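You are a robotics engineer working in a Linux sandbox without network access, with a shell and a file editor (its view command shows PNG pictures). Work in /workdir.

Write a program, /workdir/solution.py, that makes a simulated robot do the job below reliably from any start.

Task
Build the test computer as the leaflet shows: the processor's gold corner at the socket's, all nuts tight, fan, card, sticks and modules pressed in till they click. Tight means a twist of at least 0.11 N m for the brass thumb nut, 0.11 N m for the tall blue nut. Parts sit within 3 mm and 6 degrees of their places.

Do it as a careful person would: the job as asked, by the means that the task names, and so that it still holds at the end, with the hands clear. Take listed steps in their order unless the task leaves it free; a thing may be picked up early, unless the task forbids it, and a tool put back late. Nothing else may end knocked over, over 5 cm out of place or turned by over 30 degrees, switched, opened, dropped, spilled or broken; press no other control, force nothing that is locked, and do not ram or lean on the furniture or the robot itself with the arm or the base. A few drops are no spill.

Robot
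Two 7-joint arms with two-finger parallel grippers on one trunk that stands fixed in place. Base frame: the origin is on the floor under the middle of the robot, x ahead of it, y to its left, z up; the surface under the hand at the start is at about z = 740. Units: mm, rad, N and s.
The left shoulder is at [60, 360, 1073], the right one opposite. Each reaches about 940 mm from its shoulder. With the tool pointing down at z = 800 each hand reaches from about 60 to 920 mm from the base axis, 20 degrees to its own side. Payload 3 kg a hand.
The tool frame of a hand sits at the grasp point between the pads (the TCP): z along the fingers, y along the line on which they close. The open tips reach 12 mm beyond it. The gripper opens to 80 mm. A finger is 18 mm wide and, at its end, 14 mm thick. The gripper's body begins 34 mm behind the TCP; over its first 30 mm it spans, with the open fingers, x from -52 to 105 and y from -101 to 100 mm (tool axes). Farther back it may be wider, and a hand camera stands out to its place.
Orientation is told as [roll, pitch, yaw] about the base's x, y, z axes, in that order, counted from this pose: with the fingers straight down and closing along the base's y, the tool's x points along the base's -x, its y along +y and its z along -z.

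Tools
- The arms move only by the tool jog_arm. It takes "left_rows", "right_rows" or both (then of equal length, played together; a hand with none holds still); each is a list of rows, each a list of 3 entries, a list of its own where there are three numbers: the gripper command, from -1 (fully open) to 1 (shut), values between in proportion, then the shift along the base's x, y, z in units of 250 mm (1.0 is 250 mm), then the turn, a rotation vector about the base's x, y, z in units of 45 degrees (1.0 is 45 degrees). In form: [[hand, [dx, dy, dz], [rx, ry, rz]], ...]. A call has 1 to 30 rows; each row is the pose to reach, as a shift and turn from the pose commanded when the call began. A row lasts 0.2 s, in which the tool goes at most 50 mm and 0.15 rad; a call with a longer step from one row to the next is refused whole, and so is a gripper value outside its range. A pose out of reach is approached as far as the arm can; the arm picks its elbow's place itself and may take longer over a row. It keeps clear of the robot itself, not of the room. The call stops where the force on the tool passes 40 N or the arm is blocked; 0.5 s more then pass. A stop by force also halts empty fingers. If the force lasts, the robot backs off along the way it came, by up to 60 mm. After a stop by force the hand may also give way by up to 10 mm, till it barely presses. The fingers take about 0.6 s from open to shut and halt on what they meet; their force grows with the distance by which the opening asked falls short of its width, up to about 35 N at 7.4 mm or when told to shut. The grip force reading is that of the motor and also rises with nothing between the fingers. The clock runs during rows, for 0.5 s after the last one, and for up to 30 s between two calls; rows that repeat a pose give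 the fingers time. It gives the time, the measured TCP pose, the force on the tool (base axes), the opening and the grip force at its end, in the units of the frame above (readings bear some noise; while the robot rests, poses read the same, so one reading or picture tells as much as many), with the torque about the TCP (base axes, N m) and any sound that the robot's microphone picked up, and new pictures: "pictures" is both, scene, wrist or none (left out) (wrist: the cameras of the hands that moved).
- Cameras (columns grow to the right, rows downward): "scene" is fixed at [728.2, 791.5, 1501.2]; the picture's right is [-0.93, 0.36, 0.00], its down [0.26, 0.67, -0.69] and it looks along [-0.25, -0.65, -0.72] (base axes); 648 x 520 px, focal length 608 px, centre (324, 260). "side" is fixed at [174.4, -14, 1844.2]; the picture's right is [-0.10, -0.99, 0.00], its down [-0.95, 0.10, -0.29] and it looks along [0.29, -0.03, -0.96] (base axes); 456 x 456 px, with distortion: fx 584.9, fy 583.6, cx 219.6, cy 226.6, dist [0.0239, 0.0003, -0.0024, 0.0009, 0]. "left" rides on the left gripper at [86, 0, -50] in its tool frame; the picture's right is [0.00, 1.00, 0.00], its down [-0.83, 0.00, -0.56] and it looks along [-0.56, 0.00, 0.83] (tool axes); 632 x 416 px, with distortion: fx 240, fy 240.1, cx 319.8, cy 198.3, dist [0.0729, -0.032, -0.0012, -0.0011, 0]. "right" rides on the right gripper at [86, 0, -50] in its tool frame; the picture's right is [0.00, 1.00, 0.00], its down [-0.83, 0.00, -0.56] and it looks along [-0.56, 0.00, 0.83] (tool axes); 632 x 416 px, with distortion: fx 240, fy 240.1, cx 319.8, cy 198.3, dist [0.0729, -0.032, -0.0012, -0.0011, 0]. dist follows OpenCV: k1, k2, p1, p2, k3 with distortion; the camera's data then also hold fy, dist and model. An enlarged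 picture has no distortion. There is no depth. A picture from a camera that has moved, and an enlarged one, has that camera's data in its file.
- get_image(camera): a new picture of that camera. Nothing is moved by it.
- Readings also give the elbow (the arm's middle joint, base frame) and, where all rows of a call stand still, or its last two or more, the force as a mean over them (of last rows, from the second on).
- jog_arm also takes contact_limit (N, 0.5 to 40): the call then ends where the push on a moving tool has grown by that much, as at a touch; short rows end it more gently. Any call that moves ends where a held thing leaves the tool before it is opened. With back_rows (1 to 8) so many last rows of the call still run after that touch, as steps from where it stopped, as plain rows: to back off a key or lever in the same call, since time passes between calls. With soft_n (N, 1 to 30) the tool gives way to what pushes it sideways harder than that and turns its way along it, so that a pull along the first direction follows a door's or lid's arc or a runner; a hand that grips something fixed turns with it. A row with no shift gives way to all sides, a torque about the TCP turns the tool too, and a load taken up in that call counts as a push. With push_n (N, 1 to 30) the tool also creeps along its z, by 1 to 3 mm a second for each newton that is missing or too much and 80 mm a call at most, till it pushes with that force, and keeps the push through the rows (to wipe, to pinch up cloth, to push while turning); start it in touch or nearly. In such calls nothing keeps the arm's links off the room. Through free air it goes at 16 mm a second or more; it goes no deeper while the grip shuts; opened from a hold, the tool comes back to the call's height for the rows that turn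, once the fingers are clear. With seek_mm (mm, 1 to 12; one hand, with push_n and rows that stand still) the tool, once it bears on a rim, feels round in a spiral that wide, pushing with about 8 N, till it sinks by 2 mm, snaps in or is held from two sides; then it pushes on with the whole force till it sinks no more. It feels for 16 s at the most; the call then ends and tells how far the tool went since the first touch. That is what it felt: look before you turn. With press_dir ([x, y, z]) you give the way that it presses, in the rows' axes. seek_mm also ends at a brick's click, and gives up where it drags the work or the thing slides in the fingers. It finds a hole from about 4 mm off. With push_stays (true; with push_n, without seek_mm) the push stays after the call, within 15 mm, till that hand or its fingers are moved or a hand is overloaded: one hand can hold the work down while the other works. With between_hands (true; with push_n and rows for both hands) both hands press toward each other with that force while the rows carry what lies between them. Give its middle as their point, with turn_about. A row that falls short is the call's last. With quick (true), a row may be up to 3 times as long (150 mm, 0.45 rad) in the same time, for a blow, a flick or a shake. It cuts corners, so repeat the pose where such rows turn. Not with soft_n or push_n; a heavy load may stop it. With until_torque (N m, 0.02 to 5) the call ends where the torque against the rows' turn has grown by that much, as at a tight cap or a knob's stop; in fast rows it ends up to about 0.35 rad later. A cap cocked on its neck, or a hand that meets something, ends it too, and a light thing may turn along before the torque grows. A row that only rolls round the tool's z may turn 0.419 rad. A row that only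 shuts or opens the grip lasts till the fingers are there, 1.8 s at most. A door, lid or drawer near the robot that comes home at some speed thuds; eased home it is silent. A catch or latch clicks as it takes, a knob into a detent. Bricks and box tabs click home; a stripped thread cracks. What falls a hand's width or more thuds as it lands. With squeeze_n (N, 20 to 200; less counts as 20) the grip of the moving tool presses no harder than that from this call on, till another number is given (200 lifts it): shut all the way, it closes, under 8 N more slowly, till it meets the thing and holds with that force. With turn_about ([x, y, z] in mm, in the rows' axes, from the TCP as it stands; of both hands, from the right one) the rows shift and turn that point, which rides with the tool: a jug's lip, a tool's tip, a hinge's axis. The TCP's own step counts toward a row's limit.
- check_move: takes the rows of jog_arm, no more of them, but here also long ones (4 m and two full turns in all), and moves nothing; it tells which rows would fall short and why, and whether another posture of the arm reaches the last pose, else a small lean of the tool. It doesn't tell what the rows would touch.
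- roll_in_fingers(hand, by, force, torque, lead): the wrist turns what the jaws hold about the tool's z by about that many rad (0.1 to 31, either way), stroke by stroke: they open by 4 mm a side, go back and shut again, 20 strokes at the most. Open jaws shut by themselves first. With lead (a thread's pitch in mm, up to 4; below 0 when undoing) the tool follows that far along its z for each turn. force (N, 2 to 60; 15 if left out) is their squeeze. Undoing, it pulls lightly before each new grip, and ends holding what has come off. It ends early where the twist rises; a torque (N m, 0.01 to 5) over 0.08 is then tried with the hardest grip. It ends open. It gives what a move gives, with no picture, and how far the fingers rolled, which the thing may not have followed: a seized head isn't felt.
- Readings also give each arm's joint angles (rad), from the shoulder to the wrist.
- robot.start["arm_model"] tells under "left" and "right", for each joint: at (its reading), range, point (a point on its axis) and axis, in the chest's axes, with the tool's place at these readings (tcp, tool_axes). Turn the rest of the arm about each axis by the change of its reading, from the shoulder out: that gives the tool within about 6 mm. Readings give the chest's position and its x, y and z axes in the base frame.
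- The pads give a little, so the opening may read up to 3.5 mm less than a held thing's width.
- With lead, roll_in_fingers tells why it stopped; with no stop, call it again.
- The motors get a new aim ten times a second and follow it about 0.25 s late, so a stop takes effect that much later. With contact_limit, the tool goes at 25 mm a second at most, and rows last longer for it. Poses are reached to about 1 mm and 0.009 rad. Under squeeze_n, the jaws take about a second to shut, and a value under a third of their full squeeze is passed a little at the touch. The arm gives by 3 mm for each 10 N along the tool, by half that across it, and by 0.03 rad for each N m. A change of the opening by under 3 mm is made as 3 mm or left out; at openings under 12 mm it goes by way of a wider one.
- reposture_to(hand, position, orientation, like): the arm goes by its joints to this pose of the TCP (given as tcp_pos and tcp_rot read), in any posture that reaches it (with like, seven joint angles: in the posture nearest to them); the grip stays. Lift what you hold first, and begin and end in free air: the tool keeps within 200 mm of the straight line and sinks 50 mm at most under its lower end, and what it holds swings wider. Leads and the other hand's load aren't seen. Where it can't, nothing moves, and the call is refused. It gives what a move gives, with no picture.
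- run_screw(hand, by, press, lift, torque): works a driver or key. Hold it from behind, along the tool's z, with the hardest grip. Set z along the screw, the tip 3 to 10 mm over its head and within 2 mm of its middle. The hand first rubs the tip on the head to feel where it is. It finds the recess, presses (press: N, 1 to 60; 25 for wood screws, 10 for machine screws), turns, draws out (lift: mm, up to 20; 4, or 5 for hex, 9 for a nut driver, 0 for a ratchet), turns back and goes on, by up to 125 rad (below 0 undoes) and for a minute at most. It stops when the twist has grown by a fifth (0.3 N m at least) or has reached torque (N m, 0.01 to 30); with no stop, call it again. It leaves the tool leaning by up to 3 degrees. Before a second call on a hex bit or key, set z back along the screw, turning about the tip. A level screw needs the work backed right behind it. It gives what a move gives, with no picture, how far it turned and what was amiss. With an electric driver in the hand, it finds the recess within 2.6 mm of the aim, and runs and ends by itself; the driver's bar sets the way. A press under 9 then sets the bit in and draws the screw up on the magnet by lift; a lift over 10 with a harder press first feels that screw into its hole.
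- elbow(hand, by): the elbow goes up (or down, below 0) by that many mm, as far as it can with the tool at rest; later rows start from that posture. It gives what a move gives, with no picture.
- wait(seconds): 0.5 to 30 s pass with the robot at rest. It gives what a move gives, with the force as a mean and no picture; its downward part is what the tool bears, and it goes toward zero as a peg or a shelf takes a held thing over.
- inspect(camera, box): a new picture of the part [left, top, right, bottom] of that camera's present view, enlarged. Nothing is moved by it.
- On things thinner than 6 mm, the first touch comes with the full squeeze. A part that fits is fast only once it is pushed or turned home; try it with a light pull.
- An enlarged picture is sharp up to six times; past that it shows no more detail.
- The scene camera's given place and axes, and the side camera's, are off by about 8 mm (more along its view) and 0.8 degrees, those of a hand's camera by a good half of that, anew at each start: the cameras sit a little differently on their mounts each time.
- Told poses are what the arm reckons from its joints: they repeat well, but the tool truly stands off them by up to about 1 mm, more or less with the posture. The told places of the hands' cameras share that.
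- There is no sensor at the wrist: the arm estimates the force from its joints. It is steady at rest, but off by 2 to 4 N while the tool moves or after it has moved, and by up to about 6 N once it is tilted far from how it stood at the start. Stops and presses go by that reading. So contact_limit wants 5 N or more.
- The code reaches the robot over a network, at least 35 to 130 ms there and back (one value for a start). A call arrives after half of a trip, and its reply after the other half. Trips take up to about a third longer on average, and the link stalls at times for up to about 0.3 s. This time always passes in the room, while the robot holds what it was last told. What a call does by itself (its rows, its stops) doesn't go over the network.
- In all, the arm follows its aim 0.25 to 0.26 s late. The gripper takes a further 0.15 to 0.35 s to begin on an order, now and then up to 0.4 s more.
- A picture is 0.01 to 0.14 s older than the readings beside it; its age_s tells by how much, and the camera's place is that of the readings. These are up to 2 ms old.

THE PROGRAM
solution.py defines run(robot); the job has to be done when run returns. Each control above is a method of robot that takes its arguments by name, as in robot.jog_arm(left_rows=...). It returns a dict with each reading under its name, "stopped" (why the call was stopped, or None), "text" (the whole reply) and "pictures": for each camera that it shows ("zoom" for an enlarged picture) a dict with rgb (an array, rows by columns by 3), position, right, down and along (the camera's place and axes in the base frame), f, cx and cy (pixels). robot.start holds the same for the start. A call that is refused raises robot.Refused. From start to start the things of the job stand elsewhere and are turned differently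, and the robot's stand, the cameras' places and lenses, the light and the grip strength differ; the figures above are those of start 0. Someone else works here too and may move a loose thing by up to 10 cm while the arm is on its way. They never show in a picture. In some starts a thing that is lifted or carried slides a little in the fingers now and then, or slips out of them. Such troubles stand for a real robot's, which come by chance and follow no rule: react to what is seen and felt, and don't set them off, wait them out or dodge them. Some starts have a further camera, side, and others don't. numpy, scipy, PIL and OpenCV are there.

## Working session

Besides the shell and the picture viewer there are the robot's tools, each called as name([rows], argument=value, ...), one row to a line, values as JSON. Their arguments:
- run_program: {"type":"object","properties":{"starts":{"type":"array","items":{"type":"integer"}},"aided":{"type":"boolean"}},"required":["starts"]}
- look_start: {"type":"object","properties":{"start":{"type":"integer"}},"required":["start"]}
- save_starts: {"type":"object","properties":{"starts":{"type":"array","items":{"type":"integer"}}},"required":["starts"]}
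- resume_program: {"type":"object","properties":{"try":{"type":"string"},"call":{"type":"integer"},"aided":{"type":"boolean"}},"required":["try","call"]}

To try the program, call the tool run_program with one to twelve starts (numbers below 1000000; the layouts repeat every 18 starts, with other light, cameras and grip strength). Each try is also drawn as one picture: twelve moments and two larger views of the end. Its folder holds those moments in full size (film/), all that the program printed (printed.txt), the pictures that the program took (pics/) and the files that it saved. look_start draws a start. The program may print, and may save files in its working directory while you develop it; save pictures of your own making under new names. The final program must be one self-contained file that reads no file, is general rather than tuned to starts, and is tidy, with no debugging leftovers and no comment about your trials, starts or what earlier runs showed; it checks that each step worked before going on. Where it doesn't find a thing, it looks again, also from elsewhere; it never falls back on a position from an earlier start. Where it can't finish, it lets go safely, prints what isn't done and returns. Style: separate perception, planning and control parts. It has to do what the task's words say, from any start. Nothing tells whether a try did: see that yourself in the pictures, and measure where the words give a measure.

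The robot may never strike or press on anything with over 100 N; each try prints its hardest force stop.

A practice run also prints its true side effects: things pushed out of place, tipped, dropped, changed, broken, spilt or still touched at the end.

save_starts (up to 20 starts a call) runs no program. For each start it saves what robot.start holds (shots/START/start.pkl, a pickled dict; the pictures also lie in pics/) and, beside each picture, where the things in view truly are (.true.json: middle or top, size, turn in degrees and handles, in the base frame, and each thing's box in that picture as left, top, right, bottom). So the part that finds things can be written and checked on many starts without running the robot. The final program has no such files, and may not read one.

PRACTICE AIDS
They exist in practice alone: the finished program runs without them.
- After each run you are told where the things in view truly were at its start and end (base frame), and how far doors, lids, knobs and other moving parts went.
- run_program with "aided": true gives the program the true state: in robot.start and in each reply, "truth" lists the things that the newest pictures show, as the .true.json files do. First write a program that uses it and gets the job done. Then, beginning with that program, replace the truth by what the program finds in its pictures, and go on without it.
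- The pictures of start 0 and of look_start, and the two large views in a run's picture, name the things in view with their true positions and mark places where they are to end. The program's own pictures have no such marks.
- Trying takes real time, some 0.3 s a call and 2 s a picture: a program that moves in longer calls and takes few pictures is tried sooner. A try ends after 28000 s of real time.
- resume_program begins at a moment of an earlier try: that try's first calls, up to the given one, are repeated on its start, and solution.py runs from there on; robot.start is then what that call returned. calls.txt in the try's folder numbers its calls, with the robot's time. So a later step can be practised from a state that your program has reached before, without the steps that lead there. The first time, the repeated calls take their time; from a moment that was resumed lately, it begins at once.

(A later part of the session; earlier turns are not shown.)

```bash
cd /workdir; cat src/34_find.py src/36_scene.py
```

```text
# ---------------------------------------------------------------------------
# Perception: finding parts by their colours and shapes
# ---------------------------------------------------------------------------

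def level_frame(kind, pose):
    """Level axes at a part's middle."""
    return shift(*carry(pose, kind.middle))


def refit(views, solids, pose, frame, doubt, **options):
    """fit_shape with the doubt given along and about the axes of another frame."""
    local = moved(solids, inverse(frame) @ pose)
    fitted, score = fit_shape([(view, local) for view in views], frame, doubt, **options)
    return fitted @ inverse(frame) @ pose, score


def paint(image, pixels, value):
    hull = cv2.convexHull(np.round(np.clip(pixels, -4000, 4000) * 16).astype(np.int32))
    cv2.fillConvexPoly(image, hull, value, shift=4)


def cover(view, solids, grow=0.0):
    """The pixels that these solids take up, grown by some pixels."""
    mask = np.zeros(view.rgb.shape[:2], np.uint8)
    for solid in solids:
        points = np.linspace(solid.starts, solid.ends, 2 if solid.radius < 60 else 12).reshape(-1, 3)
        points = points[(points - view.eye) @ view.camera[:3, 2] > 5]
        if len(points) > 2:
            paint(mask, view.project(points), 1)
    size = 2 * int(round(grow)) + 1
    return cv2.dilate(mask, cv2.getStructuringElement(cv2.MORPH_ELLIPSE, (size, size))) > 0


class Patch:
    """The part of a view about a place, scaled down, for matching a kind's colours in many poses."""

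    def __init__(self, view, kind, place, reach, usable):
        self.view, self.kind = view, kind
        native = view.focal / max((place - view.eye) @ view.camera[:3, 2], 20.0)
        self.zoom = min(2.0, np.clip(kind.radius * 0.9, 18, 50) / (kind.radius * native))
        slant = length(place - view.eye) * native / view.focal
        self.inner = int(native * self.zoom * kind.radius * slant) + 6
        self.margin = int(np.ceil(native * self.zoom * reach))
        self.middle = view.project(place)
        steps = np.arange(-self.inner - self.margin, self.inner + self.margin + 1) / self.zoom
        grid = np.stack(np.meshgrid(steps, steps), -1) + self.middle
        self.usable = read(usable.astype(np.float32), grid) * view.inside(grid)
        self.tints = {tint: read(cv2.GaussianBlur(view.tint(tint), (0, 0), 0.4 / self.zoom), grid) * self.usable
                      for tint in {solid.tint for solid in kind.solids} - {None}}

    def labels(self, pose):
        """A picture of which solid shows where, counted from 1."""
        image = np.zeros((2 * self.inner + 1,) * 2, np.uint8)
        eye = carry(inverse(pose), self.view.eye)
        corners = [carry(pose, solid.corners) for solid in self.kind.solids]
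        order = np.argsort([points[:, 2].max() + 99 * solid.flat for points, solid in zip(corners, self.kind.solids)],
                           kind='stable')
        for index in order:
            solid = self.kind.solids[index]
            if not solid.flat or (solid.normals[-2] @ eye > solid.levels[-2] and not any(
                    body.hides(eye, solid.middle[None], -0.1)[0] for body in self.kind.bodies[:3])):
                paint(image, (self.view.project(corners[index]) - self.middle) * self.zoom + self.inner, int(index) + 1)
        return image

    def match(self, pose):
        """The best agreement of the colours near this pose, up to 1, and the pose shifted to there."""
        labels = self.labels(pose)
        shown = np.array([None, *[solid.tint or 'any' for solid in self.kind.solids]])
        total, weights = 0.0, 1e-6
        for tint, image in self.tints.items():
            own = (shown == tint)[labels]
            ring = (cv2.dilate(own.astype(np.uint8), np.ones((7, 7))) > 0) & ~own & ~(shown == 'any')[labels]
            if own.sum() > 3 and ring.any():
                weight = np.sqrt(own.sum()) * (1.0 if tint in HUES else 0.6)
                pattern = (own / own.sum() - ring / ring.sum()).astype(np.float32)
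                total = total + weight * cv2.matchTemplate(image, pattern, cv2.TM_CCORR)
                weights += weight
        _, best, _, spot = cv2.minMaxLoc(np.atleast_2d(total / weights))
        middle = carry(pose, self.kind.middle)
        pixel = self.view.project(middle) + (np.array(spot) - self.margin) / self.zoom
        return best, shift(*self.view.on_level(pixel, middle[2]) - middle) @ pose


def colour_score(view, kind, pose):
    patch = Patch(view, kind, carry(pose, kind.middle), 0, np.ones(view.rgb.shape[:2]))
    return patch.match(pose)[0]


def blobs(view, kind, usable):
    """The middles of those patches of a kind's colours that are large enough, the largest first."""
    found = []
    for tint in kind.tints:
        mask = (view.tint(tint) > 0.5) & usable
        _, _, stats, middles = cv2.connectedComponentsWithStats(mask.astype(np.uint8))
        size = max(solid.radius for solid in kind.solids if solid.tint == tint)
        for area, middle in zip(stats[1:, cv2.CC_STAT_AREA], middles[1:]):
            scale = view.focal / ((view.on_level(middle, TABLE + 10) - view.eye) @ view.camera[:3, 2])
            if area > max(12, min(0.3 * size ** 2, 6 * size) * scale ** 2):
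                found.append((area, middle, np.sqrt(area) / scale))
    return [entry[1:] for entry in sorted(found, key=lambda entry: -entry[0])[:kind.count + 5]]


def guesses(view, kind, pixel, spread, usable, support):
    """The poses that best match a patch of colour; support gives the height to rest on at a place."""
    ground = view.on_level(pixel, TABLE + 10)
    for _ in range(2):
        level = support(ground, kind)
        ground = view.on_level(pixel, level + min(kind.middle[2], 15))
    patch = Patch(view, kind, ground, 0.5 * max(kind.radius, spread) + 4, usable)
    trials = []
    for index, rest in enumerate(kind.rests):
        period = 360 // len(kind.turns) if abs(rest[2, 2]) > 0.9 else 360
        step = 6 if kind.radius > 45 else 12
        for yaw in [0] if period < 90 else np.arange(-period / 2, period / 2, step):
            place = view.on_level(pixel, level + carry(rest, kind.middle)[2])
            score, pose = patch.match(shift(*place[:2], level) @ turn(z=yaw) @ rest)
            trials.append((score, index, yaw, period, pose))
    best = []
    for trial in sorted(trials, key=lambda trial: -trial[0]):
        if trial[0] > 0.25 and all(trial[1] != other[1] or abs(wrap(trial[2] - other[2], trial[3])) > 30
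                                   for other in best):
            best.append(trial)
    return [trial[4] for trial in best[:4] if trial[0] > best[0][0] - 0.15]


def loose_doubt(kind, pose, shifts, turns, tilts=0.0):
    """How unsure a pose is in level axes; a round part that stands has no yaw to find."""
    standing = kind.round and abs(pose[2, 2]) > 0.9
    return shifts, shifts, 0.7 * tilts, tilts, tilts, 0 if standing else turns


def judge(views, kind, pose, doubt):
    """A part's pose fitted from a guess, and its merit by edges and colours, up to 1."""
    pose, score = refit(views, kind.solids, pose, level_frame(kind, pose), doubt, most=350)
    return pose, (score + colour_score(views[-1], kind, pose)) / 2


def search(view, kind, usable, support):
    """The likeliest part of this kind among the usable pixels: its merit and pose."""
    found = [(0.0, None)]
    for pixel, spread in blobs(view, kind, usable):
        for pose in guesses(view, kind, pixel, spread, usable, support):
            tilts = 7 if kind is BOARD else 0
            pose, merit = judge([view], kind, pose, loose_doubt(kind, pose, 2 + kind.radius / 25, 5, tilts))
            if tilts:
                pose, merit = judge([view], kind, pose, loose_doubt(kind, pose, 3, 1.5, 3))
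            found.append((merit, pose))
        if max(merit for merit, _ in found) > 0.6:
            break
    return max(found, key=lambda entry: entry[0])


# ---------------------------------------------------------------------------
# Perception: what is where
# ---------------------------------------------------------------------------

FOUND = 0.42


class Thing:
    """One part. Once it is in its place, seat is its pose in the frame's axes."""

    def __init__(self, kind, pose, merit=0.0):
        self.kind, self.pose, self.merit = kind, pose, merit
        self.seat = None

    @property
    def middle(self):
        return carry(self.pose, self.kind.middle)


class Scene:
    """The bench with its fixtures, the parts on it and which of its spots have been seen."""

    def __init__(self, tray):
        self.tray = tray
        self.things = []
        self.supports = moved([*TRAY.solids, PEDESTAL, *BOARD_REST], tray)
        self.holders = moved(HOLDERS, tray)
        self.leaflet = LEAFLET.moved(tray)
        self.room = moved([LEAFLET, *WALLS], tray)
        self.bench = BENCH_TOP.moved(tray)
        self.top = box(BENCH_X, BENCH_Y, (0, 40)).moved(tray)
        spots = carry(tray, [(x, y, 8) for x in np.arange(BENCH_X[0] + 10, BENCH_X[1], 15)
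                             for y in np.arange(BENCH_Y[0] + 10, BENCH_Y[1], 15)])
        self.spots = spots[self.leaflet.distance(spots) > 10]
        self.seen = np.zeros(len(self.spots), bool)

    def of(self, kind):
        return [thing for thing in self.things if thing.kind is kind]

    def loose(self, kind):
        return [thing for thing in self.of(kind) if thing.seat is None]

    def blockers(self, but=()):
        """What can hide something, as a View takes it."""
        return [(thing.kind.bodies, thing.pose) for thing in self.things if thing not in but] + [
            ([self.leaflet], np.eye(4))]

    def support(self, place, kind):
        """The height on which a part of this kind would rest at a place."""
        solids = list(self.supports)
        if kind is BOARD:
            return TABLE + 10
        if kind is not FRAME:
            for thing in self.of(BOARD):
                if thing.seat is not None:
                    solids += moved(BOARD.bodies[:1], thing.pose)
        under = [solid.corners[:, 2].max() for solid in solids if kind is not FRAME
                 and solid.distance(np.r_[place[:2], solid.middle[2]]) < 0]
        return max([TABLE, *under])

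    def unexplained(self, view, tint):
        """The pixels on the bench whose colour no known part accounts for."""
        scale = view.focal / (view.eye[2] - TABLE)
        known = [solid.moved(thing.pose) for thing in self.things for solid in thing.kind.solids
                 if solid.tint == tint or tint not in HUES]
        return ~cover(view, known, 2 * scale + 1)

    def in_sight(self, view, thing):
        """The share of a part that the view should show."""
        points = carry(thing.pose, thing.kind.skin[::max(1, len(thing.kind.skin) // 60)])
        others = view.behind(self.blockers([thing]))
        return np.mean(view.inside(view.project(points), 2) & ~others.hidden(points))

    def take_in(self, view):
        """Forget the loose parts that a view no longer shows, and add those that it newly shows."""
        for thing in [thing for thing in self.things if thing.seat is None]:
            if self.in_sight(view, thing) > 0.9 and colour_score(view, thing.kind, thing.pose) < 0.2:
                self.things.remove(thing)
        free = cover(view, [self.top]) & ~cover(view, [self.leaflet], 2)
        for solids, pose in view.blockers:
            free &= ~cover(view, moved(solids, pose), 2)
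        for kind in KINDS:
            while len(self.of(kind)) < kind.count:
                usable = free & np.logical_and.reduce([self.unexplained(view, tint) for tint in kind.tints])
                merit, pose = search(view.behind(self.blockers()), kind, usable, self.support)
                if merit < FOUND:
                    break
                self.things.append(Thing(kind, pose, merit))
        self.seen |= self.shown(view, self.spots)

    def shown(self, view, points):
        """Which points a view shows, near enough to make out a small part."""
        depth = (points - view.eye) @ view.camera[:3, 2]
        steep = (view.eye[2] - points[:, 2]) > 0.68 * np.linalg.norm(points - view.eye, axis=1)
        clear = view.inside(view.project(points), 12) & steep & (depth < view.focal / 0.55)
        clear[clear] = ~view.behind(self.blockers()).hidden(points[clear], 4)
        return clear


def find_tray(view):
    """The parts tray's merit and pose; it tells where the bench's fixtures are."""
    usable = ~cover(view, [solid for solids, pose in view.blockers for solid in moved(solids, pose)], 2)
    return search(view, TRAY, usable, lambda place, kind: TABLE)
```

```bash
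cd /workdir; cat src/40_arm.py src/50_hand.py
```

```text
# ---------------------------------------------------------------------------
# Planning: the arm's joints and the tool's way
# ---------------------------------------------------------------------------

class Arm:
    """One arm's kinematics, from the model that the robot gives."""

    def __init__(self, start, side):
        model = start['arm_model'][side]
        chest = np.array(start['chest position'], float)
        self.sign = 1 if side == 'left' else -1
        self.rest = np.array(model['at'], float)
        self.limits = np.array(model['range'], float)
        self.points = np.array(model['point'], float) + chest
        self.axes = unit(model['axis'])
        self.tool = shift(*(model['tcp'] + chest))
        self.tool[:3, :3] = Rotation.from_matrix(np.array(model['tool_axes']).T).as_matrix()

    def forward(self, joints):
        """The tool's pose, and each joint's point and axis."""
        turns = Rotation.from_rotvec(self.axes * (joints - self.rest)[:, None]).as_matrix()
        rotation, offset = np.eye(3), np.zeros(3)
        points, axes = np.empty((7, 3)), np.empty((7, 3))
        for k in range(7):
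            points[k], axes[k] = rotation @ self.points[k] + offset, rotation @ self.axes[k]
            rotation = rotation @ turns[k]
            offset = points[k] - rotation @ self.points[k]
        pose = shift(*offset)
        pose[:3, :3] = rotation
        return pose @ self.tool, points, axes

    def reach(self, joints, target, rounds=3, upright=0.0):
        """The nearest joints that put the tool at the target; upright draws the elbow upward."""
        joints = np.array(joints, float)
        for _ in range(rounds):
            pose, points, axes = self.forward(joints)
            error = np.r_[(target[:3, 3] - pose[:3, 3]) / 400, np.radians(turn_between(pose, target))]
            rates = np.hstack([np.cross(axes, pose[:3, 3] - points) / 400, axes]).T
            wish = np.zeros(7)
            wish[2] = -upright * joints[2]
            step = wish + rates.T @ np.linalg.solve(rates @ rates.T + 1e-4 * np.eye(6), error - rates @ wish)
            joints += step / max(1.0, np.abs(step).max() / 0.4)
        return joints

    def yaw_and_lean(self, pose):
        """An orientation as a yaw within the wrist's range, then a lean as a rotation vector."""
        lean = aligning(-UP, pose[:3, 2])
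        yaw = heading((inverse(lean) @ pose @ DOWNWARD)[:3, 0])
        middle = heading(pose[:3, 3] - 150 * pose[:3, 2] - self.points[0]) - 45 * self.sign
        return middle + wrap(yaw - middle), turn_between(np.eye(4), lean), abs(wrap(yaw - middle))

    def way(self, start, end, step=40.0, twist=7.0):
        """Poses from start to end, in a straight line and turning the way that the wrist can."""
        (yaw, lean, _), (last_yaw, last_lean, _) = self.yaw_and_lean(start), self.yaw_and_lean(end)
        travel = end[:3, 3] - start[:3, 3]
        swing = np.hypot(last_yaw - yaw, length(last_lean - lean))
        count = max(1, int(np.ceil(max(length(travel) / step, swing / twist))))
        return [shift(*(start[:3, 3] + share * travel)) @ turn(*(lean + share * (last_lean - lean)))
                @ turn(z=yaw + share * (last_yaw - yaw)) @ DOWNWARD for share in np.arange(1, count + 1) / count]


# ---------------------------------------------------------------------------
# Control: one hand and its camera
# ---------------------------------------------------------------------------

class Link:
    """The connection to the robot, with its newest readings."""

    def __init__(self, robot):
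        self.robot = robot
        self.readings = dict(robot.start)

    def call(self, control, **arguments):
        try:
            reply = getattr(self.robot, control)(**arguments)
        except self.robot.Refused as refusal:
            raise Trouble(f'{control} was refused: {refusal}') from refusal
        self.readings.update(reply)
        return reply


def told_camera(picture):
    camera = shift(*picture['position'])
    camera[:3, :3] = Rotation.from_matrix(np.array([picture[key] for key in ('right', 'down', 'along')]).T).as_matrix()
    return camera


class Hand:
    """Moves one hand, works its fingers and takes its pictures."""

    def __init__(self, link, side):
        self.link, self.side = link, side
        self.arm = Arm(link.robot.start, side)
        self.opening = OPEN
        self.aim = self.pose
        self.mount = CAMERA_MOUNT
        self.balance = np.ones(3)
        self.lens = link.robot.start['pictures'].get(side) or link.call('get_image', camera=side)['pictures'][side]

    def reading(self, name):
        return np.array(self.link.readings[f'{self.side}_{name}'], float)

    @property
    def pose(self):
        pose = shift(*self.reading('tcp_pos'))
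        pose[:3, :3] = Rotation.from_euler('xyz', self.reading('tcp_rot')).as_matrix()
        return pose @ DOWNWARD

    @property
    def position(self):
        return self.reading('tcp_pos')

    @property
    def width(self):
        return float(self.reading('grip_width'))

    @property
    def joints(self):
        return self.reading('joint angles')

    def jog(self, poses, **options):
        """Pass through these poses in one call, and keep track of what the arm now aims at."""
        grip = float(np.clip(1 - self.opening / 40, -1, 1))
        rows = [[grip, ((pose[:3, 3] - self.aim[:3, 3]) / 250).tolist(), (turn_between(self.aim, pose) / 45).tolist()]
                for pose in poses]
        reply = self.link.call('jog_arm', **{f'{self.side}_rows': rows}, pictures='none', **options)
        wanted, miss = poses[-1], self.position - poses[-1][:3, 3]
        yielded = reply['stopped'] or {'push_n', 'soft_n'} & set(options)
        if yielded or length(miss) > 3:
            self.aim = self.pose
        else:
            self.aim = placed(turn(*0.25 * turn_between(wanted, self.pose)) @ wanted, wanted[:3, 3] + 0.25 * miss)
        return reply

    def go(self, *targets, step=40.0, **options):
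        """Move straight from one target to the next; gives the last reply."""
        stops = [self.aim, *targets]
        poses = [pose for start, end in zip(stops, stops[1:]) for pose in self.arm.way(start, end, step)]
        while True:
            reply = self.jog(poses[:28], **options)
            if reply['stopped'] or len(poses) <= 28:
                return reply
            poses = self.arm.way(self.aim, poses[28], step) + poses[29:]

    def set_fingers(self, opening, **options):
        self.opening = float(np.clip(opening, 0, OPEN))
        return self.jog([self.aim] * 3, **options)

    def snap(self, points=None):
        """A picture enlarged about these points, or else the camera's whole view."""
        rows, columns = self.lens['rgb'].shape[:2]
        frame = np.array([0, 0, columns, rows])
        if points is not None:
            pixels = View(self.lens, self.pose @ self.mount).project(points)
            low, high = np.clip(pixels.min(0), 0, frame[2:]), np.clip(pixels.max(0), 0, frame[2:])
            half = frame[2:] / 2 * np.clip(((high - low) / frame[2:]).max(), 1 / 6, 1)
            middle = np.clip((low + high) / 2, half, frame[2:] - half)
            frame = np.r_[middle - half, middle + half]
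        reply = self.link.call('inspect', camera=self.side, box=[int(round(value)) for value in frame])
        return reply['pictures']['zoom']

    def view(self, points=None, load=None):
        """A view in the base frame; load is what the hand holds, as solids and their pose in the tool."""
        blockers = [(finger_solids(self.width) + HAND_BODY[:1], self.pose)]
        if load:
            blockers.append((load[0], self.pose @ load[1]))
        return View(self.snap(points), self.pose @ self.mount, self.balance, blockers)

    def calibrate(self):
        """Find where the camera sits on the hand, from pictures of the fingers."""
        sights = []
        for opening, sides in ((14, (0,)), (OPEN, (-1, 1))):
            self.set_fingers(opening)
            self.link.call('wait', seconds=0.5)
            for side in sides:
                middle = np.array([0, side * (self.width / 2 + 10), -4])
                picture = self.snap(carry(self.pose, middle + [(0, -42, 0), (0, 42, 0)]))
                sights.append((View(picture, CAMERA_MOUNT), finger_seams(self.width)))
        self.mount, self.balance, score = fit_camera(sights)
        return score
```

```bash
cd /workdir; cat dev/hook.py dev/x0.py dev/t1.py dev/lib.py
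```

```text
# ---- development hooks (not part of the final program) ----
import pickle as _pk, os as _os, time as _time
np.set_printoptions(precision=2,suppress=True,linewidth=200)
_LOG=open('log.txt','a',buffering=1); _N=[0,0]; _os.makedirs('views',exist_ok=True)
def dbg(*a): print(' '.join(' '.join(map(str,(f'[{_N[1]}]',*a))).split()),file=_LOG)
def six(T): return np.r_[T[:3,3],Rotation.from_matrix(T[:3,:3]).as_rotvec(degrees=True)]
_call=Link.call; _S=['left']
def _logged(self,control,**kw):
    _N[1]+=1
    r=_call(self,control,**kw)
    if control!='inspect':
        side=kw.get('hand') or ('left' if 'left_rows' in kw else 'right' if 'right_rows' in kw else _S[0]); _S[0]=side
        o={k:v for k,v in kw.items() if not k.endswith('rows') and k not in('pictures','hand')}
        rows=kw.get(side+'_rows')
        extra=[l for l in r['text'].split('\n') if l.strip() and 'joints allow' not in l and not l.startswith(('time_s','left_','right_','chest','truth'))]
        if side+'_tcp_pos' in r:
            x=' | '.join(extra)
            for u,w in(('the force on the tool changed by as much as was asked','TOUCH'),("; the commanded pose now lies on the row's line, as far along as the tool got",''),('; the commanded pose is now the measured one',''),(' (left hand)',''),(' (right hand)',''),('stopped in ',''),('tool went since the first touch','went'),('it sank and bears again, or is held from two sides','SANK/HELD')): x=x.replace(u,w)
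            f=lambda v,n=1:' '.join(f'{t:.{n}f}' for t in v)
            print(f'[{_N[1]}]',side[0],'' if rows else control,f'{len(rows)}r g{40*(1-rows[-1][0]):.0f}' if rows else '',' '.join(f'{k[:7]}={v}' for k,v in o.items()),'>',f(r[side+'_tcp_pos']),'|',f(np.degrees(r[side+'_tcp_rot'])),'| F',f(r[side+'_ft_force'],0),'T',f(r[side+'_wrist_torque'],2),'w',r[side+'_grip_width'],round(r[side+'_grip_force']),x[:400],file=_LOG)
    return r
Link.call=_logged
_snap=Hand.snap; TAG=['']
def _kept(self,points=None):
    p=_snap(self,points); _N[0]+=1
    d={k:p[k] for k in('f','cx','cy','position','right','down','along')}
    d.update(png=cv2.imencode('.png',p['rgb'])[1],cam=self.side,pose=self.pose,mount=self.mount,balance=self.balance,w=self.width,tag=TAG[0],call=_N[1],truth=self.link.readings.get('truth'))
    _pk.dump(d,open(f'views/{_N[0]:03d}.pkl','wb')); dbg('view',_N[0],self.side,TAG[0])
    return p
Hand.snap=_kept
def cam_at(h,P,dist,T):
    cam=placed(T,(0,0,0))@h.mount
    return placed(T,np.array(P)-dist*cam[:3,2]-cam[:3,3])
def fine(h,kind,guess,doubt,tag,load=None,pad=8):
    TAG[0]=tag
    v=h.view(carry(guess,kind.middle+(kind.corners-kind.middle)*(1+pad/kind.radius)),load)
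    T,s=fit_shape([(v,kind.solids)],guess,doubt); dbg('fit',tag,six(T),'d',six(inverse(guess)@T),round(s,2)); return T
def inhand(h,kind,G,doubt=(3,.5,3,1,4,1)):
    TAG[0]='inhand'; W=h.pose@G
    v=h.view(carry(W,kind.middle+(kind.corners-kind.middle)*(1+8/kind.radius)))
    C=h.pose; S=[Solid.__new__(Solid) for s in kind.solids]
    T,s=fit_shape([(v,kind.solids)],W,doubt); G2=inverse(h.pose)@T
    dbg('inhand',kind.name,G[:3,3],'->',G2[:3,3],'rot',turn_between(G,G2),round(s,2)); return G2
def setup(robot,cal=True):
    if 'arm_model' not in robot.start:
        s0=_pk.load(open('/workdir/shots/0/start.pkl','rb')); robot.start={**s0,**robot.start,'pictures':s0['pictures']}
    link=Link(robot); L,R=Hand(link,'left'),Hand(link,'right')
    if cal:
        R.go(tool_pose((560,-300,960),0,15)); R.calibrate(); R.go(tool_pose((450,-330,1050)))
        L.go(tool_pose((600,300,960),0,15)); L.calibrate()
        _pk.dump([(h.mount,h.balance) for h in(L,R)],open('/workdir/dev/cal0.pkl','wb'))
    else:
        for h,c in zip((L,R),_pk.load(open('/workdir/dev/cal0.pkl','rb'))): h.mount,h.balance=c
    return link,L,R
def pick(h,kind,guess,yaw,grip=0,doubt=(3,3,0,0,0,3),over=14,lift=60):
    g=kind.grips[grip]; rel=tool_pose(g[1],g[0]+yaw)
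    h.opening=min(80,g[2]+over)
    h.go(placed(h.aim,(*h.position[:2],max(h.position[2],900))),placed(guess@rel,(*(guess@rel)[:2,3],900)),shift(z=65)@guess@rel)
    T=fine(h,kind,guess,doubt,kind.name)
    h.go(shift(z=12)@T@rel); h.go(T@rel,step=5,contact_limit=10)
    h.set_fingers(0); G=inverse(h.pose)@T
    inhand(h,kind,G)
    h.go(shift(z=lift)@h.aim); return G
exec(open('/workdir/dev/lib.py').read())
M=pickle.load(open('/workdir/dev/mounts.pkl','rb'))
def survey(s):
    r=f'008_start{s}' if s<48 else f'009_start{s}'; L=load(r); V=[]
    for cam in('left','right'):
        S=[(View(p,CAMERA_MOUNT),finger_seams(p['w'])) for p in L if p['tag']=='finger' and p['cam']==cam]
        k=r+cam+'c'
        if k not in M: M[k]=fit_camera(S)[:2]; pickle.dump(M,open('/workdir/dev/mounts.pkl','wb'))
    for p in L:
        if p['tag']=='survey':
            m,b=M[r+p['cam']+'c']; V.append(View(p,tcp(p)@m,b,[(finger_solids(p['w'])+HAND_BODY[:1],tcp(p))]))
    truth={(t['name'],tuple(t['centre'])):t for p in L for t in (p['truth'] or [])}
    return V[::-1],list(truth.values())
NAMES={'mainboard':'mainboard','spacer':'spacer','brass nut':'brass','blue nut':'blue nut','processor':'processor','heat sink':'heat sink','fan':'fan','memory stick':'stick','network card':'card','red module':'red','purple module':'purple','yellow module':'yellow','frame':'frame'}
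if __name__=='__main__':
  for s in map(int,sys.argv[1:]):
    t0=time.time(); V,truth=survey(s); t0=time.time()
    m,tray=find_tray(V[0]); sc=Scene(tray)
    for v in V: sc.take_in(v)
    out=[]
    for k in KINDS:
        for t in sc.of(k):
            c=[q for q in truth if NAMES[k.name] in q['name'].replace('sink fan','fan')]
            q=min(c,key=lambda q:length(q['centre']-t.middle)) if c else None
            e=length((q['centre']-t.middle)[:2]) if q else -1
            dy=wrap(heading(t.pose[:3,1])-180-q['yaw'],360/len(k.turns)) if q and not k.round and abs(t.pose[2,2])>.9 else 0
            ti=angle_between(t.pose[:3,2],UP)
            if t.merit<0.55 or e>2.5 or abs(dy)>4 or (q and abs(ti-q['tilt'])>4): out.append(f"{k.name[:6]}({t.merit:.2f} e{e:.0f} y{dy:.0f} t{ti:.0f}/{q['tilt'] if q else ''})")
        if len(sc.of(k))<k.count: out.append(f'MISS {k.count-len(sc.of(k))} {k.name}')
    F=sc.of(FRAME)
    print(s,f'{time.time()-t0:.0f}s tray {m:.2f}',six(tray)[[0,1,5]].round(1),'F',six(inverse(tray)@F[0].pose)[[0,1,5]].round(1) if F else '',*out,flush=True)
    pickle.dump((tray,[(t.kind.name,t.pose) for t in sc.things],sc.seen),open(f'/workdir/dev/scene{s%18}.pkl','wb'))
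    sheet([overlay(v,[(t.kind.solids,t.pose) for t in sc.things]) for v in V[:4]],2,f'/workdir/v/s{s%18}.png')
import glob,pickle,sys,time
for _f in sorted(glob.glob('/workdir/src/*.py')): exec(compile(open(_f).read(),_f,'exec'))
np.set_printoptions(precision=2,suppress=True,linewidth=200)
def load(run): return pickle.load(open(glob.glob(f'/workdir/runs/{run}')[0]+'/log.pkl','rb'))
def told(p):
    M=np.array([p['right'],p['down'],p['along']]).T; u,s,v=np.linalg.svd(M); T=np.eye(4); T[:3,:3]=u@v; T[:3,3]=p['position']; return T
def tcp(p):
    T=np.eye(4); T[:3,:3]=p['R']; T[:3,3]=p['tcp']; return T
NOM=np.eye(4); NOM[:3,:3]=np.array([[0,1,0],[-np.cos(np.radians(34)),0,-np.sin(np.radians(34))],[-np.sin(np.radians(34)),0,np.cos(np.radians(34))]]).T; NOM[:3,3]=86,0,-50
def six(T): return np.r_[T[:3,3],Rotation.from_matrix(T[:3,:3]).as_rotvec(degrees=True)]
def overlay(view,items,scale=1,gamma=0.7,crop=None):
    im=(255*(np.clip(view.rgb,0,255)/255)**gamma).astype(np.uint8)[...,::-1].copy()
    im=cv2.resize(im,None,fx=scale,fy=scale,interpolation=cv2.INTER_CUBIC)
    for solids,pose in items:
        P,N,t,o=edge_points(solids,pose,view,900)
        for q,k in zip(view.project(carry(pose,P)),t):
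            q=(q+0.5)*scale-0.5
            im[int(round(q[1])),int(round(q[0]))]=(0,0,255) if k else (255,0,255)
            if scale>1.4: cv2.circle(im,(int(q[0]*16),int(q[1]*16)),10,(0,0,255) if k else (255,0,255),-1,cv2.LINE_AA,4)
    if crop: im=im[int(crop[1]*scale):int(crop[3]*scale),int(crop[0]*scale):int(crop[2]*scale)]
    return im
def sheet(ims,cols,name='/workdir/v/a.png',labels=None):
    h=max(i.shape[0] for i in ims); w=max(i.shape[1] for i in ims); rows=(len(ims)+cols-1)//cols
    o=np.zeros((rows*h,cols*w,3),np.uint8)
    for k,i in enumerate(ims):
        i=i.copy()
        if labels: cv2.putText(i,str(labels[k]),(3,14),0,0.5,(0,255,255),1)
        o[(k//cols)*h:(k//cols)*h+i.shape[0],(k%cols)*w:(k%cols)*w+i.shape[1]]=i
    cv2.imwrite(name,o)
def ray(view,uv):
    f=(np.array(uv,float)-view.centre)/view.focal
    return view.camera[:3,:3]@np.r_[f,1]
def onplane(view,uv,axis,val,pose=np.eye(4)):
    B=inverse(pose); e=carry(B,view.eye); r=B[:3,:3]@ray(view,uv)
    return e+r*(val-e[axis])/r[axis]
def measure(make,par,sets,free,its=5,reach=(1.5,1.0,0.7,0.5,0.5,0.5,0.5,0.5),prior=1.0,verbose=True):
    """make(par,extra)->solids; sets: list of dict(views=[(view,extra)],pose,doubt). Joint fit of dimensions and poses."""
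    par=dict(par); p0=dict(par); nf=len(free)
    for it in range(its):
        H=np.eye(nf)*prior; b=np.array([p0[k]-par[k] for k in free],float)*prior; keep=[]; errs=[]; cache={}
        for S in sets:
            basis=np.diag(np.array(S['doubt'],float))[np.array(S['doubt'])>0]
            Js,Ks,es,ws=[],[],[],[]
            for v,x in S['views']:
                if x not in cache: cache[x]=(make(par,x),[make({**par,k:par[k]+0.01},x) for k in free])
                sol,alts=cache[x]
                ev=Evidence(sol,S['pose'],v,reach[it]*3,700)
                if len(ev.points)<5: continue
                e,s=ev.nearest(S['pose'],max(reach[it]*ev.scale*0.6,0.8))
                K=np.zeros((len(e),nf))
                for o in set(ev.owner):
                    m=ev.owner==o; P=ev.points[m]; a=sol[o].starts; d=sol[o].ends-a
                    t=np.clip(np.einsum('pek,ek->pe',P[:,None]-a,d)/np.maximum((d*d).sum(1),1e-9),0,1)
                    i=np.linalg.norm(a+t[...,None]*d-P[:,None],axis=2).argmin(1); t=t[np.arange(len(P)),i]
                    for k,alt in enumerate(alts):
                        Q=alt[o].starts[i]+(alt[o].ends-alt[o].starts)[i]*t[:,None]
                        K[m,k]=np.sum((v.project(carry(S['pose'],Q))-ev.pixels[m])*ev.normals[m],1)/0.01
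                Js.append(ev.rates(S['pose'],basis) if len(basis) else np.zeros((len(e),0))); Ks.append(K); es.append(e)
                ws.append(s/(1+(e/max(reach[it]*ev.scale*0.5,0.8))**2)**2)
                errs.append(e[s>0.4])
            J,K,e,w=np.vstack(Js),np.vstack(Ks),np.concatenate(es),np.concatenate(ws)
            A=np.linalg.inv(J.T@(J*w[:,None])+np.eye(len(basis))*1.0); B=J.T@(K*w[:,None]); c=J.T@(w*e)
            H+=K.T@(K*w[:,None])-B.T@A@B; b+=K.T@(w*e)-B.T@A@c; keep.append((S,basis,A,B,c))
        d=np.linalg.solve(H,b) if nf else np.zeros(0)
        for k,x in zip(free,d): par[k]+=x
        for S,basis,A,B,c in keep:
            if len(basis): S['pose']=nudged(S['pose'],(A@(c-B@d))@basis)
    sd=np.sqrt(np.diag(np.linalg.inv(H))) if nf else []
    if verbose: print('rms',round(1.48*np.median(abs(np.concatenate(errs))),2),' '.join(f'{k}={par[k]:.2f}'+('?' if s>0.3 else '') for k,s in zip(free,sd)))
    return par
def ba_mount(t,r):
    T=NOM@turn(*r); T[:3,3]+=t; return T
BA={4:((4.68,4.73,-4.21),(0.44,-0.68,0.06)),22:((-8.24,-1.07,1.8),(0.24,-0.48,0.27)),9:((-1.23,4.23,0.98),(-0.58,-0.48,0.42))}
def getview(run,n):
    d=pickle.load(open(glob.glob(f'/workdir/runs/{run}')[0]+f'/views/{n:03d}.pkl','rb')); d['rgb']=cv2.imdecode(d['png'],1)
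    v=View(d,d['pose']@d['mount'],d['balance'],[(finger_solids(d['w'])+HAND_BODY[:1],d['pose'])]); v.d=d; return v
def allviews(run,tag=None):
    n=len(glob.glob(glob.glob(f'/workdir/runs/{run}')[0]+'/views/*.pkl')); V=[getview(run,i+1) for i in range(n)]
    return [v for v in V if tag is None or v.d['tag']==tag]
def show(v,scale=1,gamma=0.7): return overlay(v,[],scale,gamma)
def tri(pairs):
    A=np.zeros((3,3));b=np.zeros(3)
    for v,uv in pairs:
        r=unit(ray(v,uv)); M=np.eye(3)-np.outer(r,r); A+=M; b+=M@v.eye
    return np.linalg.solve(A,b)
def ortho(v,pose,xs,ys,z,S,gamma=0.6,grid=10):
    X,Y=np.meshgrid(np.arange(xs[1],xs[0],-1/S),np.arange(ys[1],ys[0],-1/S),indexing='ij')
    im=read(v.rgb,v.project(carry(pose,np.stack([X,Y,np.full_like(X,z)],-1))))
    im=(255*(np.clip(im,0,255)/255)**gamma).astype('u1')[...,::-1].copy()
    if grid:
        for x in range(int(np.ceil(xs[0]/grid))*grid,int(xs[1])+1,grid):
            r=int(round((xs[1]-x)*S)); cv2.line(im,(0,r),(8,r),(0,0,255)); cv2.putText(im,str(x),(9,r+4),0,0.35,(0,0,255))
            for y in range(int(np.ceil(ys[0]/grid))*grid,int(ys[1])+1,grid): cv2.circle(im,(int(round((ys[1]-y)*S)),r),1,(0,0,255),-1)
        for y in range(int(np.ceil(ys[0]/grid))*grid,int(ys[1])+1,grid):
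            c=int(round((ys[1]-y)*S)); cv2.putText(im,str(y),(c-10,12),0,0.35,(0,0,255))
    return im
def old005(i):
    p=load('005_start0')[i]; m=MOUNT0[p['cam']]; v=View(p,tcp(p)@m,(.98,.98,1.045),[(finger_solids(80)+HAND_BODY[:1],tcp(p))]); return v
MOUNT0={'left':getview('010*',7).d['mount'],'right':getview('010*',24).d['mount']}
```

```bash
cd /workdir; cat dev/e10.py dev/e11.py dev/e12.py; ls runs; ls shots; ls start0 start0/pics
```

```text
def strokes(h,P,hi,lo,n,torque=0.3,pitch=0.0,open_=26,rate=15):
    for i in range(n):
        k=int(np.ceil((hi-lo)/rate)); h.opening=0
        r=h.jog([tool_pose(P,y) for y in np.linspace(hi,lo,k+1)[1:]],until_torque=torque)
        if r['stopped']: return True
        P[2]-=pitch*(hi-lo)/360
        h.opening=open_; h.jog([h.aim]); k=int(np.ceil((hi-lo)/23))
        h.jog([tool_pose(P,y) for y in np.linspace(lo,hi,k+1)[1:]])
        if i<n-1: h.opening=0; h.jog([h.aim])
def board(h,B,tag='board'):
    h.go(placed(h.aim,(*h.position[:2],max(h.position[2],920))),cam_at(h,B[:3,3],210,tool_pose((0,0,0),0,15)))
    return fine(h,BOARD,B,(6,6,1,.5,.5,3),tag)
def run(robot):
    link,L,R=setup(robot)
    L.go(cam_at(L,(594,414,760),250,tool_pose((0,0,0),40,15)))
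    B=fine(L,BOARD,shift(594,414,753.5)@turn(-2.5,6.7,129.8),(3,3,3,2,2,2),'board')
    rel=tool_pose((74.5,-10,26),-90); L.opening=45
    L.go(shift(z=70)@B@rel); L.go(B@shift(z=20)@rel); L.go(B@rel,step=5,contact_limit=10)
    L.set_fingers(0); G=inverse(L.pose)@B
    L.go(shift(z=80)@L.aim,shift(795,480,860)@turn(z=90)@inverse(G),shift(795,480,750)@turn(z=90)@inverse(G))
    L.go(shift(795,480,737)@turn(z=90)@inverse(G),step=3,contact_limit=6); B=shift(795,480,740)@turn(z=90); L.set_fingers(45); L.go(shift(z=140)@L.aim)
    L.go(cam_at(L,(625,30,768),230,tool_pose((0,0,0),0,22)))
    F=fine(L,FRAME,shift(625,30.5,740),(3,3,2,0,0,2),'frame')
    for k,p in enumerate(((519,255),(687,189),(483,198),(558.4,403.6))):
        G=pick(L,SPACER,shift(*p,740),0,doubt=(3,3,0,0,0,0))
        stud=F@shift(*CORNER_STUDS[k],RAIL_TOP)
        T=tool_pose(stud[:3,3]+(0,0,14))
        L.go(placed(T,(*T[:2,3],870)),shift(z=50)@T)
        TAG[0]='stud'; v=L.view(carry(stud,[(-15,-20,0),(15,20,30)]),(SPACER.solids,G))
        F2,s=fit_shape([(v,FRAME.solids)],F,(1.5,1.5,0,0,0,0)); dbg('stud',(F2-F)[:3,3],s)
        T=shift(*(F2-F)[:3,3])@T
        L.go(shift(z=29)@T)
        r=L.go(shift(z=6)@T,step=4,contact_limit=6)
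        if r['stopped']: L.jog([L.aim]*2,push_n=8,seek_mm=4)
        L.set_fingers(30); L.go(shift(z=60)@L.aim)
    L.go(tool_pose((640,70,940),-90,15))
    F=fine(L,FRAME,F,(3,3,2,.3,.3,1),'frame'); L.opening=45
    L.go(shift(z=160)@B@rel); L.go(shift(z=110)@B@rel); B=fine(L,BOARD,B,(3,3,3,2,2,2),'board')
    L.go(B@shift(z=20)@rel); L.go(B@rel,step=5,contact_limit=10)
    L.set_fingers(0); G=inverse(L.pose)@B
    goal=F@shift(z=42)
    L.go(shift(z=100)@L.aim,shift(600,300,850)@inverse(G),shift(z=60)@goal@inverse(G),shift(z=30)@goal@inverse(G),step=30); G=inhand(L,BOARD,G,(2,2,2,2,2,2))
    L.go(shift(z=14)@goal@inverse(G))
    r=L.go(shift(z=-1)@goal@inverse(G),step=2,contact_limit=6); dbg('err',six(inverse(goal)@L.pose@G))
    if (L.pose@G)[2,3]>goal[2,3]+3:
        L.jog([L.aim]*2,push_n=8,seek_mm=3); dbg('err',six(inverse(goal)@L.pose@G))
    L.set_fingers(45); L.go(shift(z=90)@L.aim)
    B=board(L,goal)
    for tag,p in(('socket',(*SOCKET,5)),('pcie',(0,74,10)),('dimm',(-46,-18,8)),('yslot',(-70,-44,12)),('pslot',(-70,30,8)),('rslot',(70,46,10))):
        for yaw,pit in((0,30),(-70,0)):
            P=carry(B,p); L.go(cam_at(L,P,135 if pit else 150,tool_pose((0,0,0),yaw,pit))); TAG[0]=tag; L.view(P+np.array([(-32,-32,0),(32,32,0)])*(1.8 if tag=='dimm' else .6 if tag in('pslot','rslot') else 1))
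    k=2; L.go(shift(z=50)@L.aim)
    G=pick(L,BRASS_NUT,shift(458,104,740),0,doubt=(3,3,0,0,0,0))
    B=board(L,B)
    P=carry(B,(*CORNER_STUDS[k],BOARD_TOP+15)); hi,lo=40,-140
    T=tool_pose(P,hi)
    L.go(placed(T,(*T[:2,3],870)),shift(z=14)@T); L.go(T,step=2,contact_limit=6)
    P[2]=L.position[2]+0.5
    seat=B@shift(*CORNER_STUDS[k],BOARD_TOP); z=5
    for j in range(12):
        done=strokes(L,P,hi,lo,2,pitch=0.8)
        if done: break
        T=fine(L,BRASS_NUT,shift(*P[:2],seat[2,3]+z),(2,2,2,0,0,0),'nut'); z=T[2,3]-seat[2,3]; dbg('height',z); P[2]=T[2,3]+15.5
        L.go(tool_pose(P,hi)); L.set_fingers(0)
    link.call('wait',seconds=1)
    L.set_fingers(26); link.call('wait',seconds=1); T=fine(L,BRASS_NUT,shift(*P[:2],seat[2,3]+z),(2,2,2,0,0,0),'nut')
    L.go(tool_pose(P,0)); L.set_fingers(0)
    for y in range(-3,-40,-3): L.go(tool_pose(P,y))
    L.set_fingers(26); L.go(shift(z=80)@L.aim); board(L,B)
def board(h,B,tag='board'):
    h.go(placed(h.aim,(*h.position[:2],max(h.position[2],930))),cam_at(h,B[:3,3],230,tool_pose((0,0,0),0,15)))
    return fine(h,BOARD,B,(4,4,1,.5,.5,2),tag)
def grab(h,kind,guess,rel,width,doubt,over=12):
    h.opening=min(80,width+over); T=guess@rel
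    h.go(placed(h.aim,(*h.position[:2],max(h.position[2],930))),placed(T,(*T[:2,3],930)),shift(z=65)@T)
    T=fine(h,kind,guess,doubt,kind.name)
    h.go(shift(z=22)@T@rel); h.go(T@rel,step=5,contact_limit=10)
    h.set_fingers(0); G=inverse(h.pose)@T
    h.go(shift(z=16)@h.aim,step=4); h.go(placed(h.aim,(*h.position[:2],930)))
    return G,inhand(h,kind,G,(2,1,2,3,3,1))
def run(robot):
    link,L,R=setup(robot,False)
    L.go(tool_pose((500,400,1050)))
    B=shift(623.8,31.1,782.3)@turn(z=.18); tr=shift(634.3,-245.2,740)
    jobs=[(PROCESSOR,shift(573,-160,754),(0,0,11.3),0,40,(*SOCKET,5.6),6,(2,2,0,0,0,3)),
      (SINK,shift(474,-277,740)@turn(z=-12),(0,0,24),90,56.2,(*SOCKET,10.4),8,(2,2,0,0,0,3)),
      (FAN,shift(564,-283,745)@turn(z=27),(0,0,15),90,50,(*SOCKET,36),28,(2,2,0,0,0,3)),
      (STICK,shift(716.6,-285.5,745),(0,0,29),90,6.6,(46,-18,2),28,(2,2,0,0,2,1)),
      (STICK,shift(674.6,-285.5,745),(0,0,29),90,6.6,(-46,-18,2),28,(2,2,0,0,2,1)),
      (CARD,shift(675,-152.5,745),(0,0,54),0,14,(0.6,74,2),28,(2,2,0,3,0,2)),
      (RED,shift(566.4,-340.7,745),(0,0,38),0,17.8,(70,45.9,2),28,(2,2,0,2,2,2)),
      (PURPLE,shift(622.2,-240.6,745),(0,0,42),0,21.8,(-70,29.9,2),28,(2,2,0,2,3,2))]
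    for kind,guess,p,yaw,width,seat,force,doubt in jobs:
        dbg('=====',kind.name)
        G0,G=grab(R,kind,guess,tool_pose(p,yaw),width,doubt)
        T=B@shift(*seat)@inverse(G0)
        R.go(placed(T,(*T[:2,3],930)),shift(z=65)@T)
        TAG[0]='over'; v=R.view(carry(B,BOARD.corners),(kind.solids,G0)); B,s=fit_shape([(v,BOARD.solids)],B,(3,3,0,0,0,1.5)); dbg('board',six(B),s)
        T=B@shift(*seat)@inverse(G0)
        R.go(shift(z=25)@T)
        R.go(shift(z=-2)@T,step=3,contact_limit=6); dbg('above',(R.position-T[:3,3]))
        if force>10:
            R.go(placed(T,R.aim[:3,3]-(0,0,18)),step=2,contact_limit=force); dbg('above',(R.position-T[:3,3]))
        z=(R.position-T[:3,3])[2]
        if force>10: R.go(shift(z=4)@R.aim)
        R.set_fingers(width+8); R.go(shift(z=60)@R.aim)
        W=fine(R,kind,B@shift(*seat),(1.5,1.5,5,2,2,2),'seated'); dbg('seat',six(inverse(B)@W))
    board(R,B)
def board(h,B,tag='board'):
    h.go(placed(h.aim,(*h.position[:2],max(h.position[2],930))),cam_at(h,B[:3,3],230,tool_pose((0,0,0),0,15)))
    return fine(h,BOARD,B,(4,4,1,.5,.5,2),tag)
def grab(h,kind,guess,rel,width,doubt,over=12):
    h.opening=min(80,width+over); T=guess@rel
    h.go(placed(h.aim,(*h.position[:2],max(h.position[2],930))),placed(T,(*T[:2,3],930)),shift(z=65)@T)
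    T=fine(h,kind,guess,doubt,kind.name)
    h.go(shift(z=22)@T@rel); h.go(T@rel,step=5,contact_limit=10)
    h.set_fingers(0); G=inverse(h.pose)@T
    h.go(shift(z=16)@h.aim,step=4); h.go(placed(h.aim,(*h.position[:2],930)))
    return G,inhand(h,kind,G,(2,1,2,3,3,1))
def run(robot):
    link,L,R=setup(robot,False)
    L.go(tool_pose((500,400,1050)))
    B=shift(623.8,31.1,782.3)@turn(z=.18); tr=shift(634.3,-245.2,740)
    P=np.array((540,-150,1000.)); L.go(cam_at(L,P-(0,0,15),250,tool_pose((0,0,0),-90,-42)))
    away=shift(0,230,30)@L.aim; near=L.aim
    jobs=[(STICK,shift(716.6,-285.5,745),(0,0,29),90,6.6,(46,-18,2),'seek',(2,2,0,0,2,1),-90),
      (STICK,shift(674.6,-285.5,745),(0,0,29),90,6.6,(-46,-18,2),'settle',(2,2,0,0,2,1),90),
      (CARD,shift(675,-152.5,745),(0,0,54),0,14,(0.6,74,2),'seek',(2,2,0,3,0,2),0),
      (RED,shift(566.4,-340.7,745),(0,0,38),0,17.8,(70,45.9,2),'settle',(2,2,0,2,2,2),90),
      (PURPLE,shift(622.2,-240.6,745),(0,0,42),0,21.8,(-70,29.9,2),'seek',(2,2,0,2,3,2),90)]
    for kind,guess,p,yaw,width,seat,how,doubt,face in jobs:
        dbg('=====',kind.name); L.go(away)
        G0,G=grab(R,kind,guess,tool_pose(p,yaw),width,doubt)
        for f in (face,)+((45,) if kind is not STICK else ()):
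            R.go(tool_pose(P,yaw+f)); L.go(near); TAG[0]='side'; W=R.pose@G0; L.view(carry(W,kind.middle+(kind.corners-kind.middle)*(1+12/kind.radius))); dbg('W',six(W))
            _pk.dump(W,open(f'views/W{_N[0]:03d}.pk','wb'))
        L.go(away)
        T=B@shift(*seat)@inverse(G0)
        R.go(placed(T,(*T[:2,3],930)),shift(z=65)@T)
        TAG[0]='over'; v=R.view(carry(B,BOARD.corners),(kind.solids,G0)); B,s=fit_shape([(v,BOARD.solids)],B,(3,3,0,0,0,1.5)); dbg('board',six(B),s)
        T=B@shift(*seat)@inverse(G0)
        R.go(shift(z=25)@T)
        R.go(shift(z=-2)@T,step=3,contact_limit=6); dbg('above',(R.position-T[:3,3]))
        if how=='seek':
            R.jog([R.aim]*2,push_n=30,seek_mm=3); dbg('above',(R.position-T[:3,3]))
        else:
            R.set_fingers(width+3); R.set_fingers(0)
            R.jog([R.aim]*10,push_n=30); dbg('above',(R.position-T[:3,3]))
        R.set_fingers(width+8); R.go(shift(z=60)@R.aim)
        W=fine(R,kind,B@shift(*seat),(1.5,1.5,5,2,2,2),'seated'); dbg('seat',six(inverse(B)@W))
    board(R,B)
002_start0
003_start0
004_start0
005_start0
006_start0
006_start18
007_start22
007_start4
007_start9
008_start36
008_start37
008_start38
008_start39
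008_start40
008_start41
008_start42
008_start43
008_start44
008_start45
008_start46
008_start47
009_start48
009_start49
009_start50
009_start51
009_start52
009_start53
010_start0
011_start0
012_start0
013_start0
014_start0
015_start0
016_start0
017_start0
0
1
10
11
12
13
14
15
16
17
2
3
4
5
6
7
8
9
start0:
pics

start0/pics:
000_left.json
000_left.png
000_right.json
000_right.png
000_scene.json
000_scene.png
000_side.json
000_side.png
```

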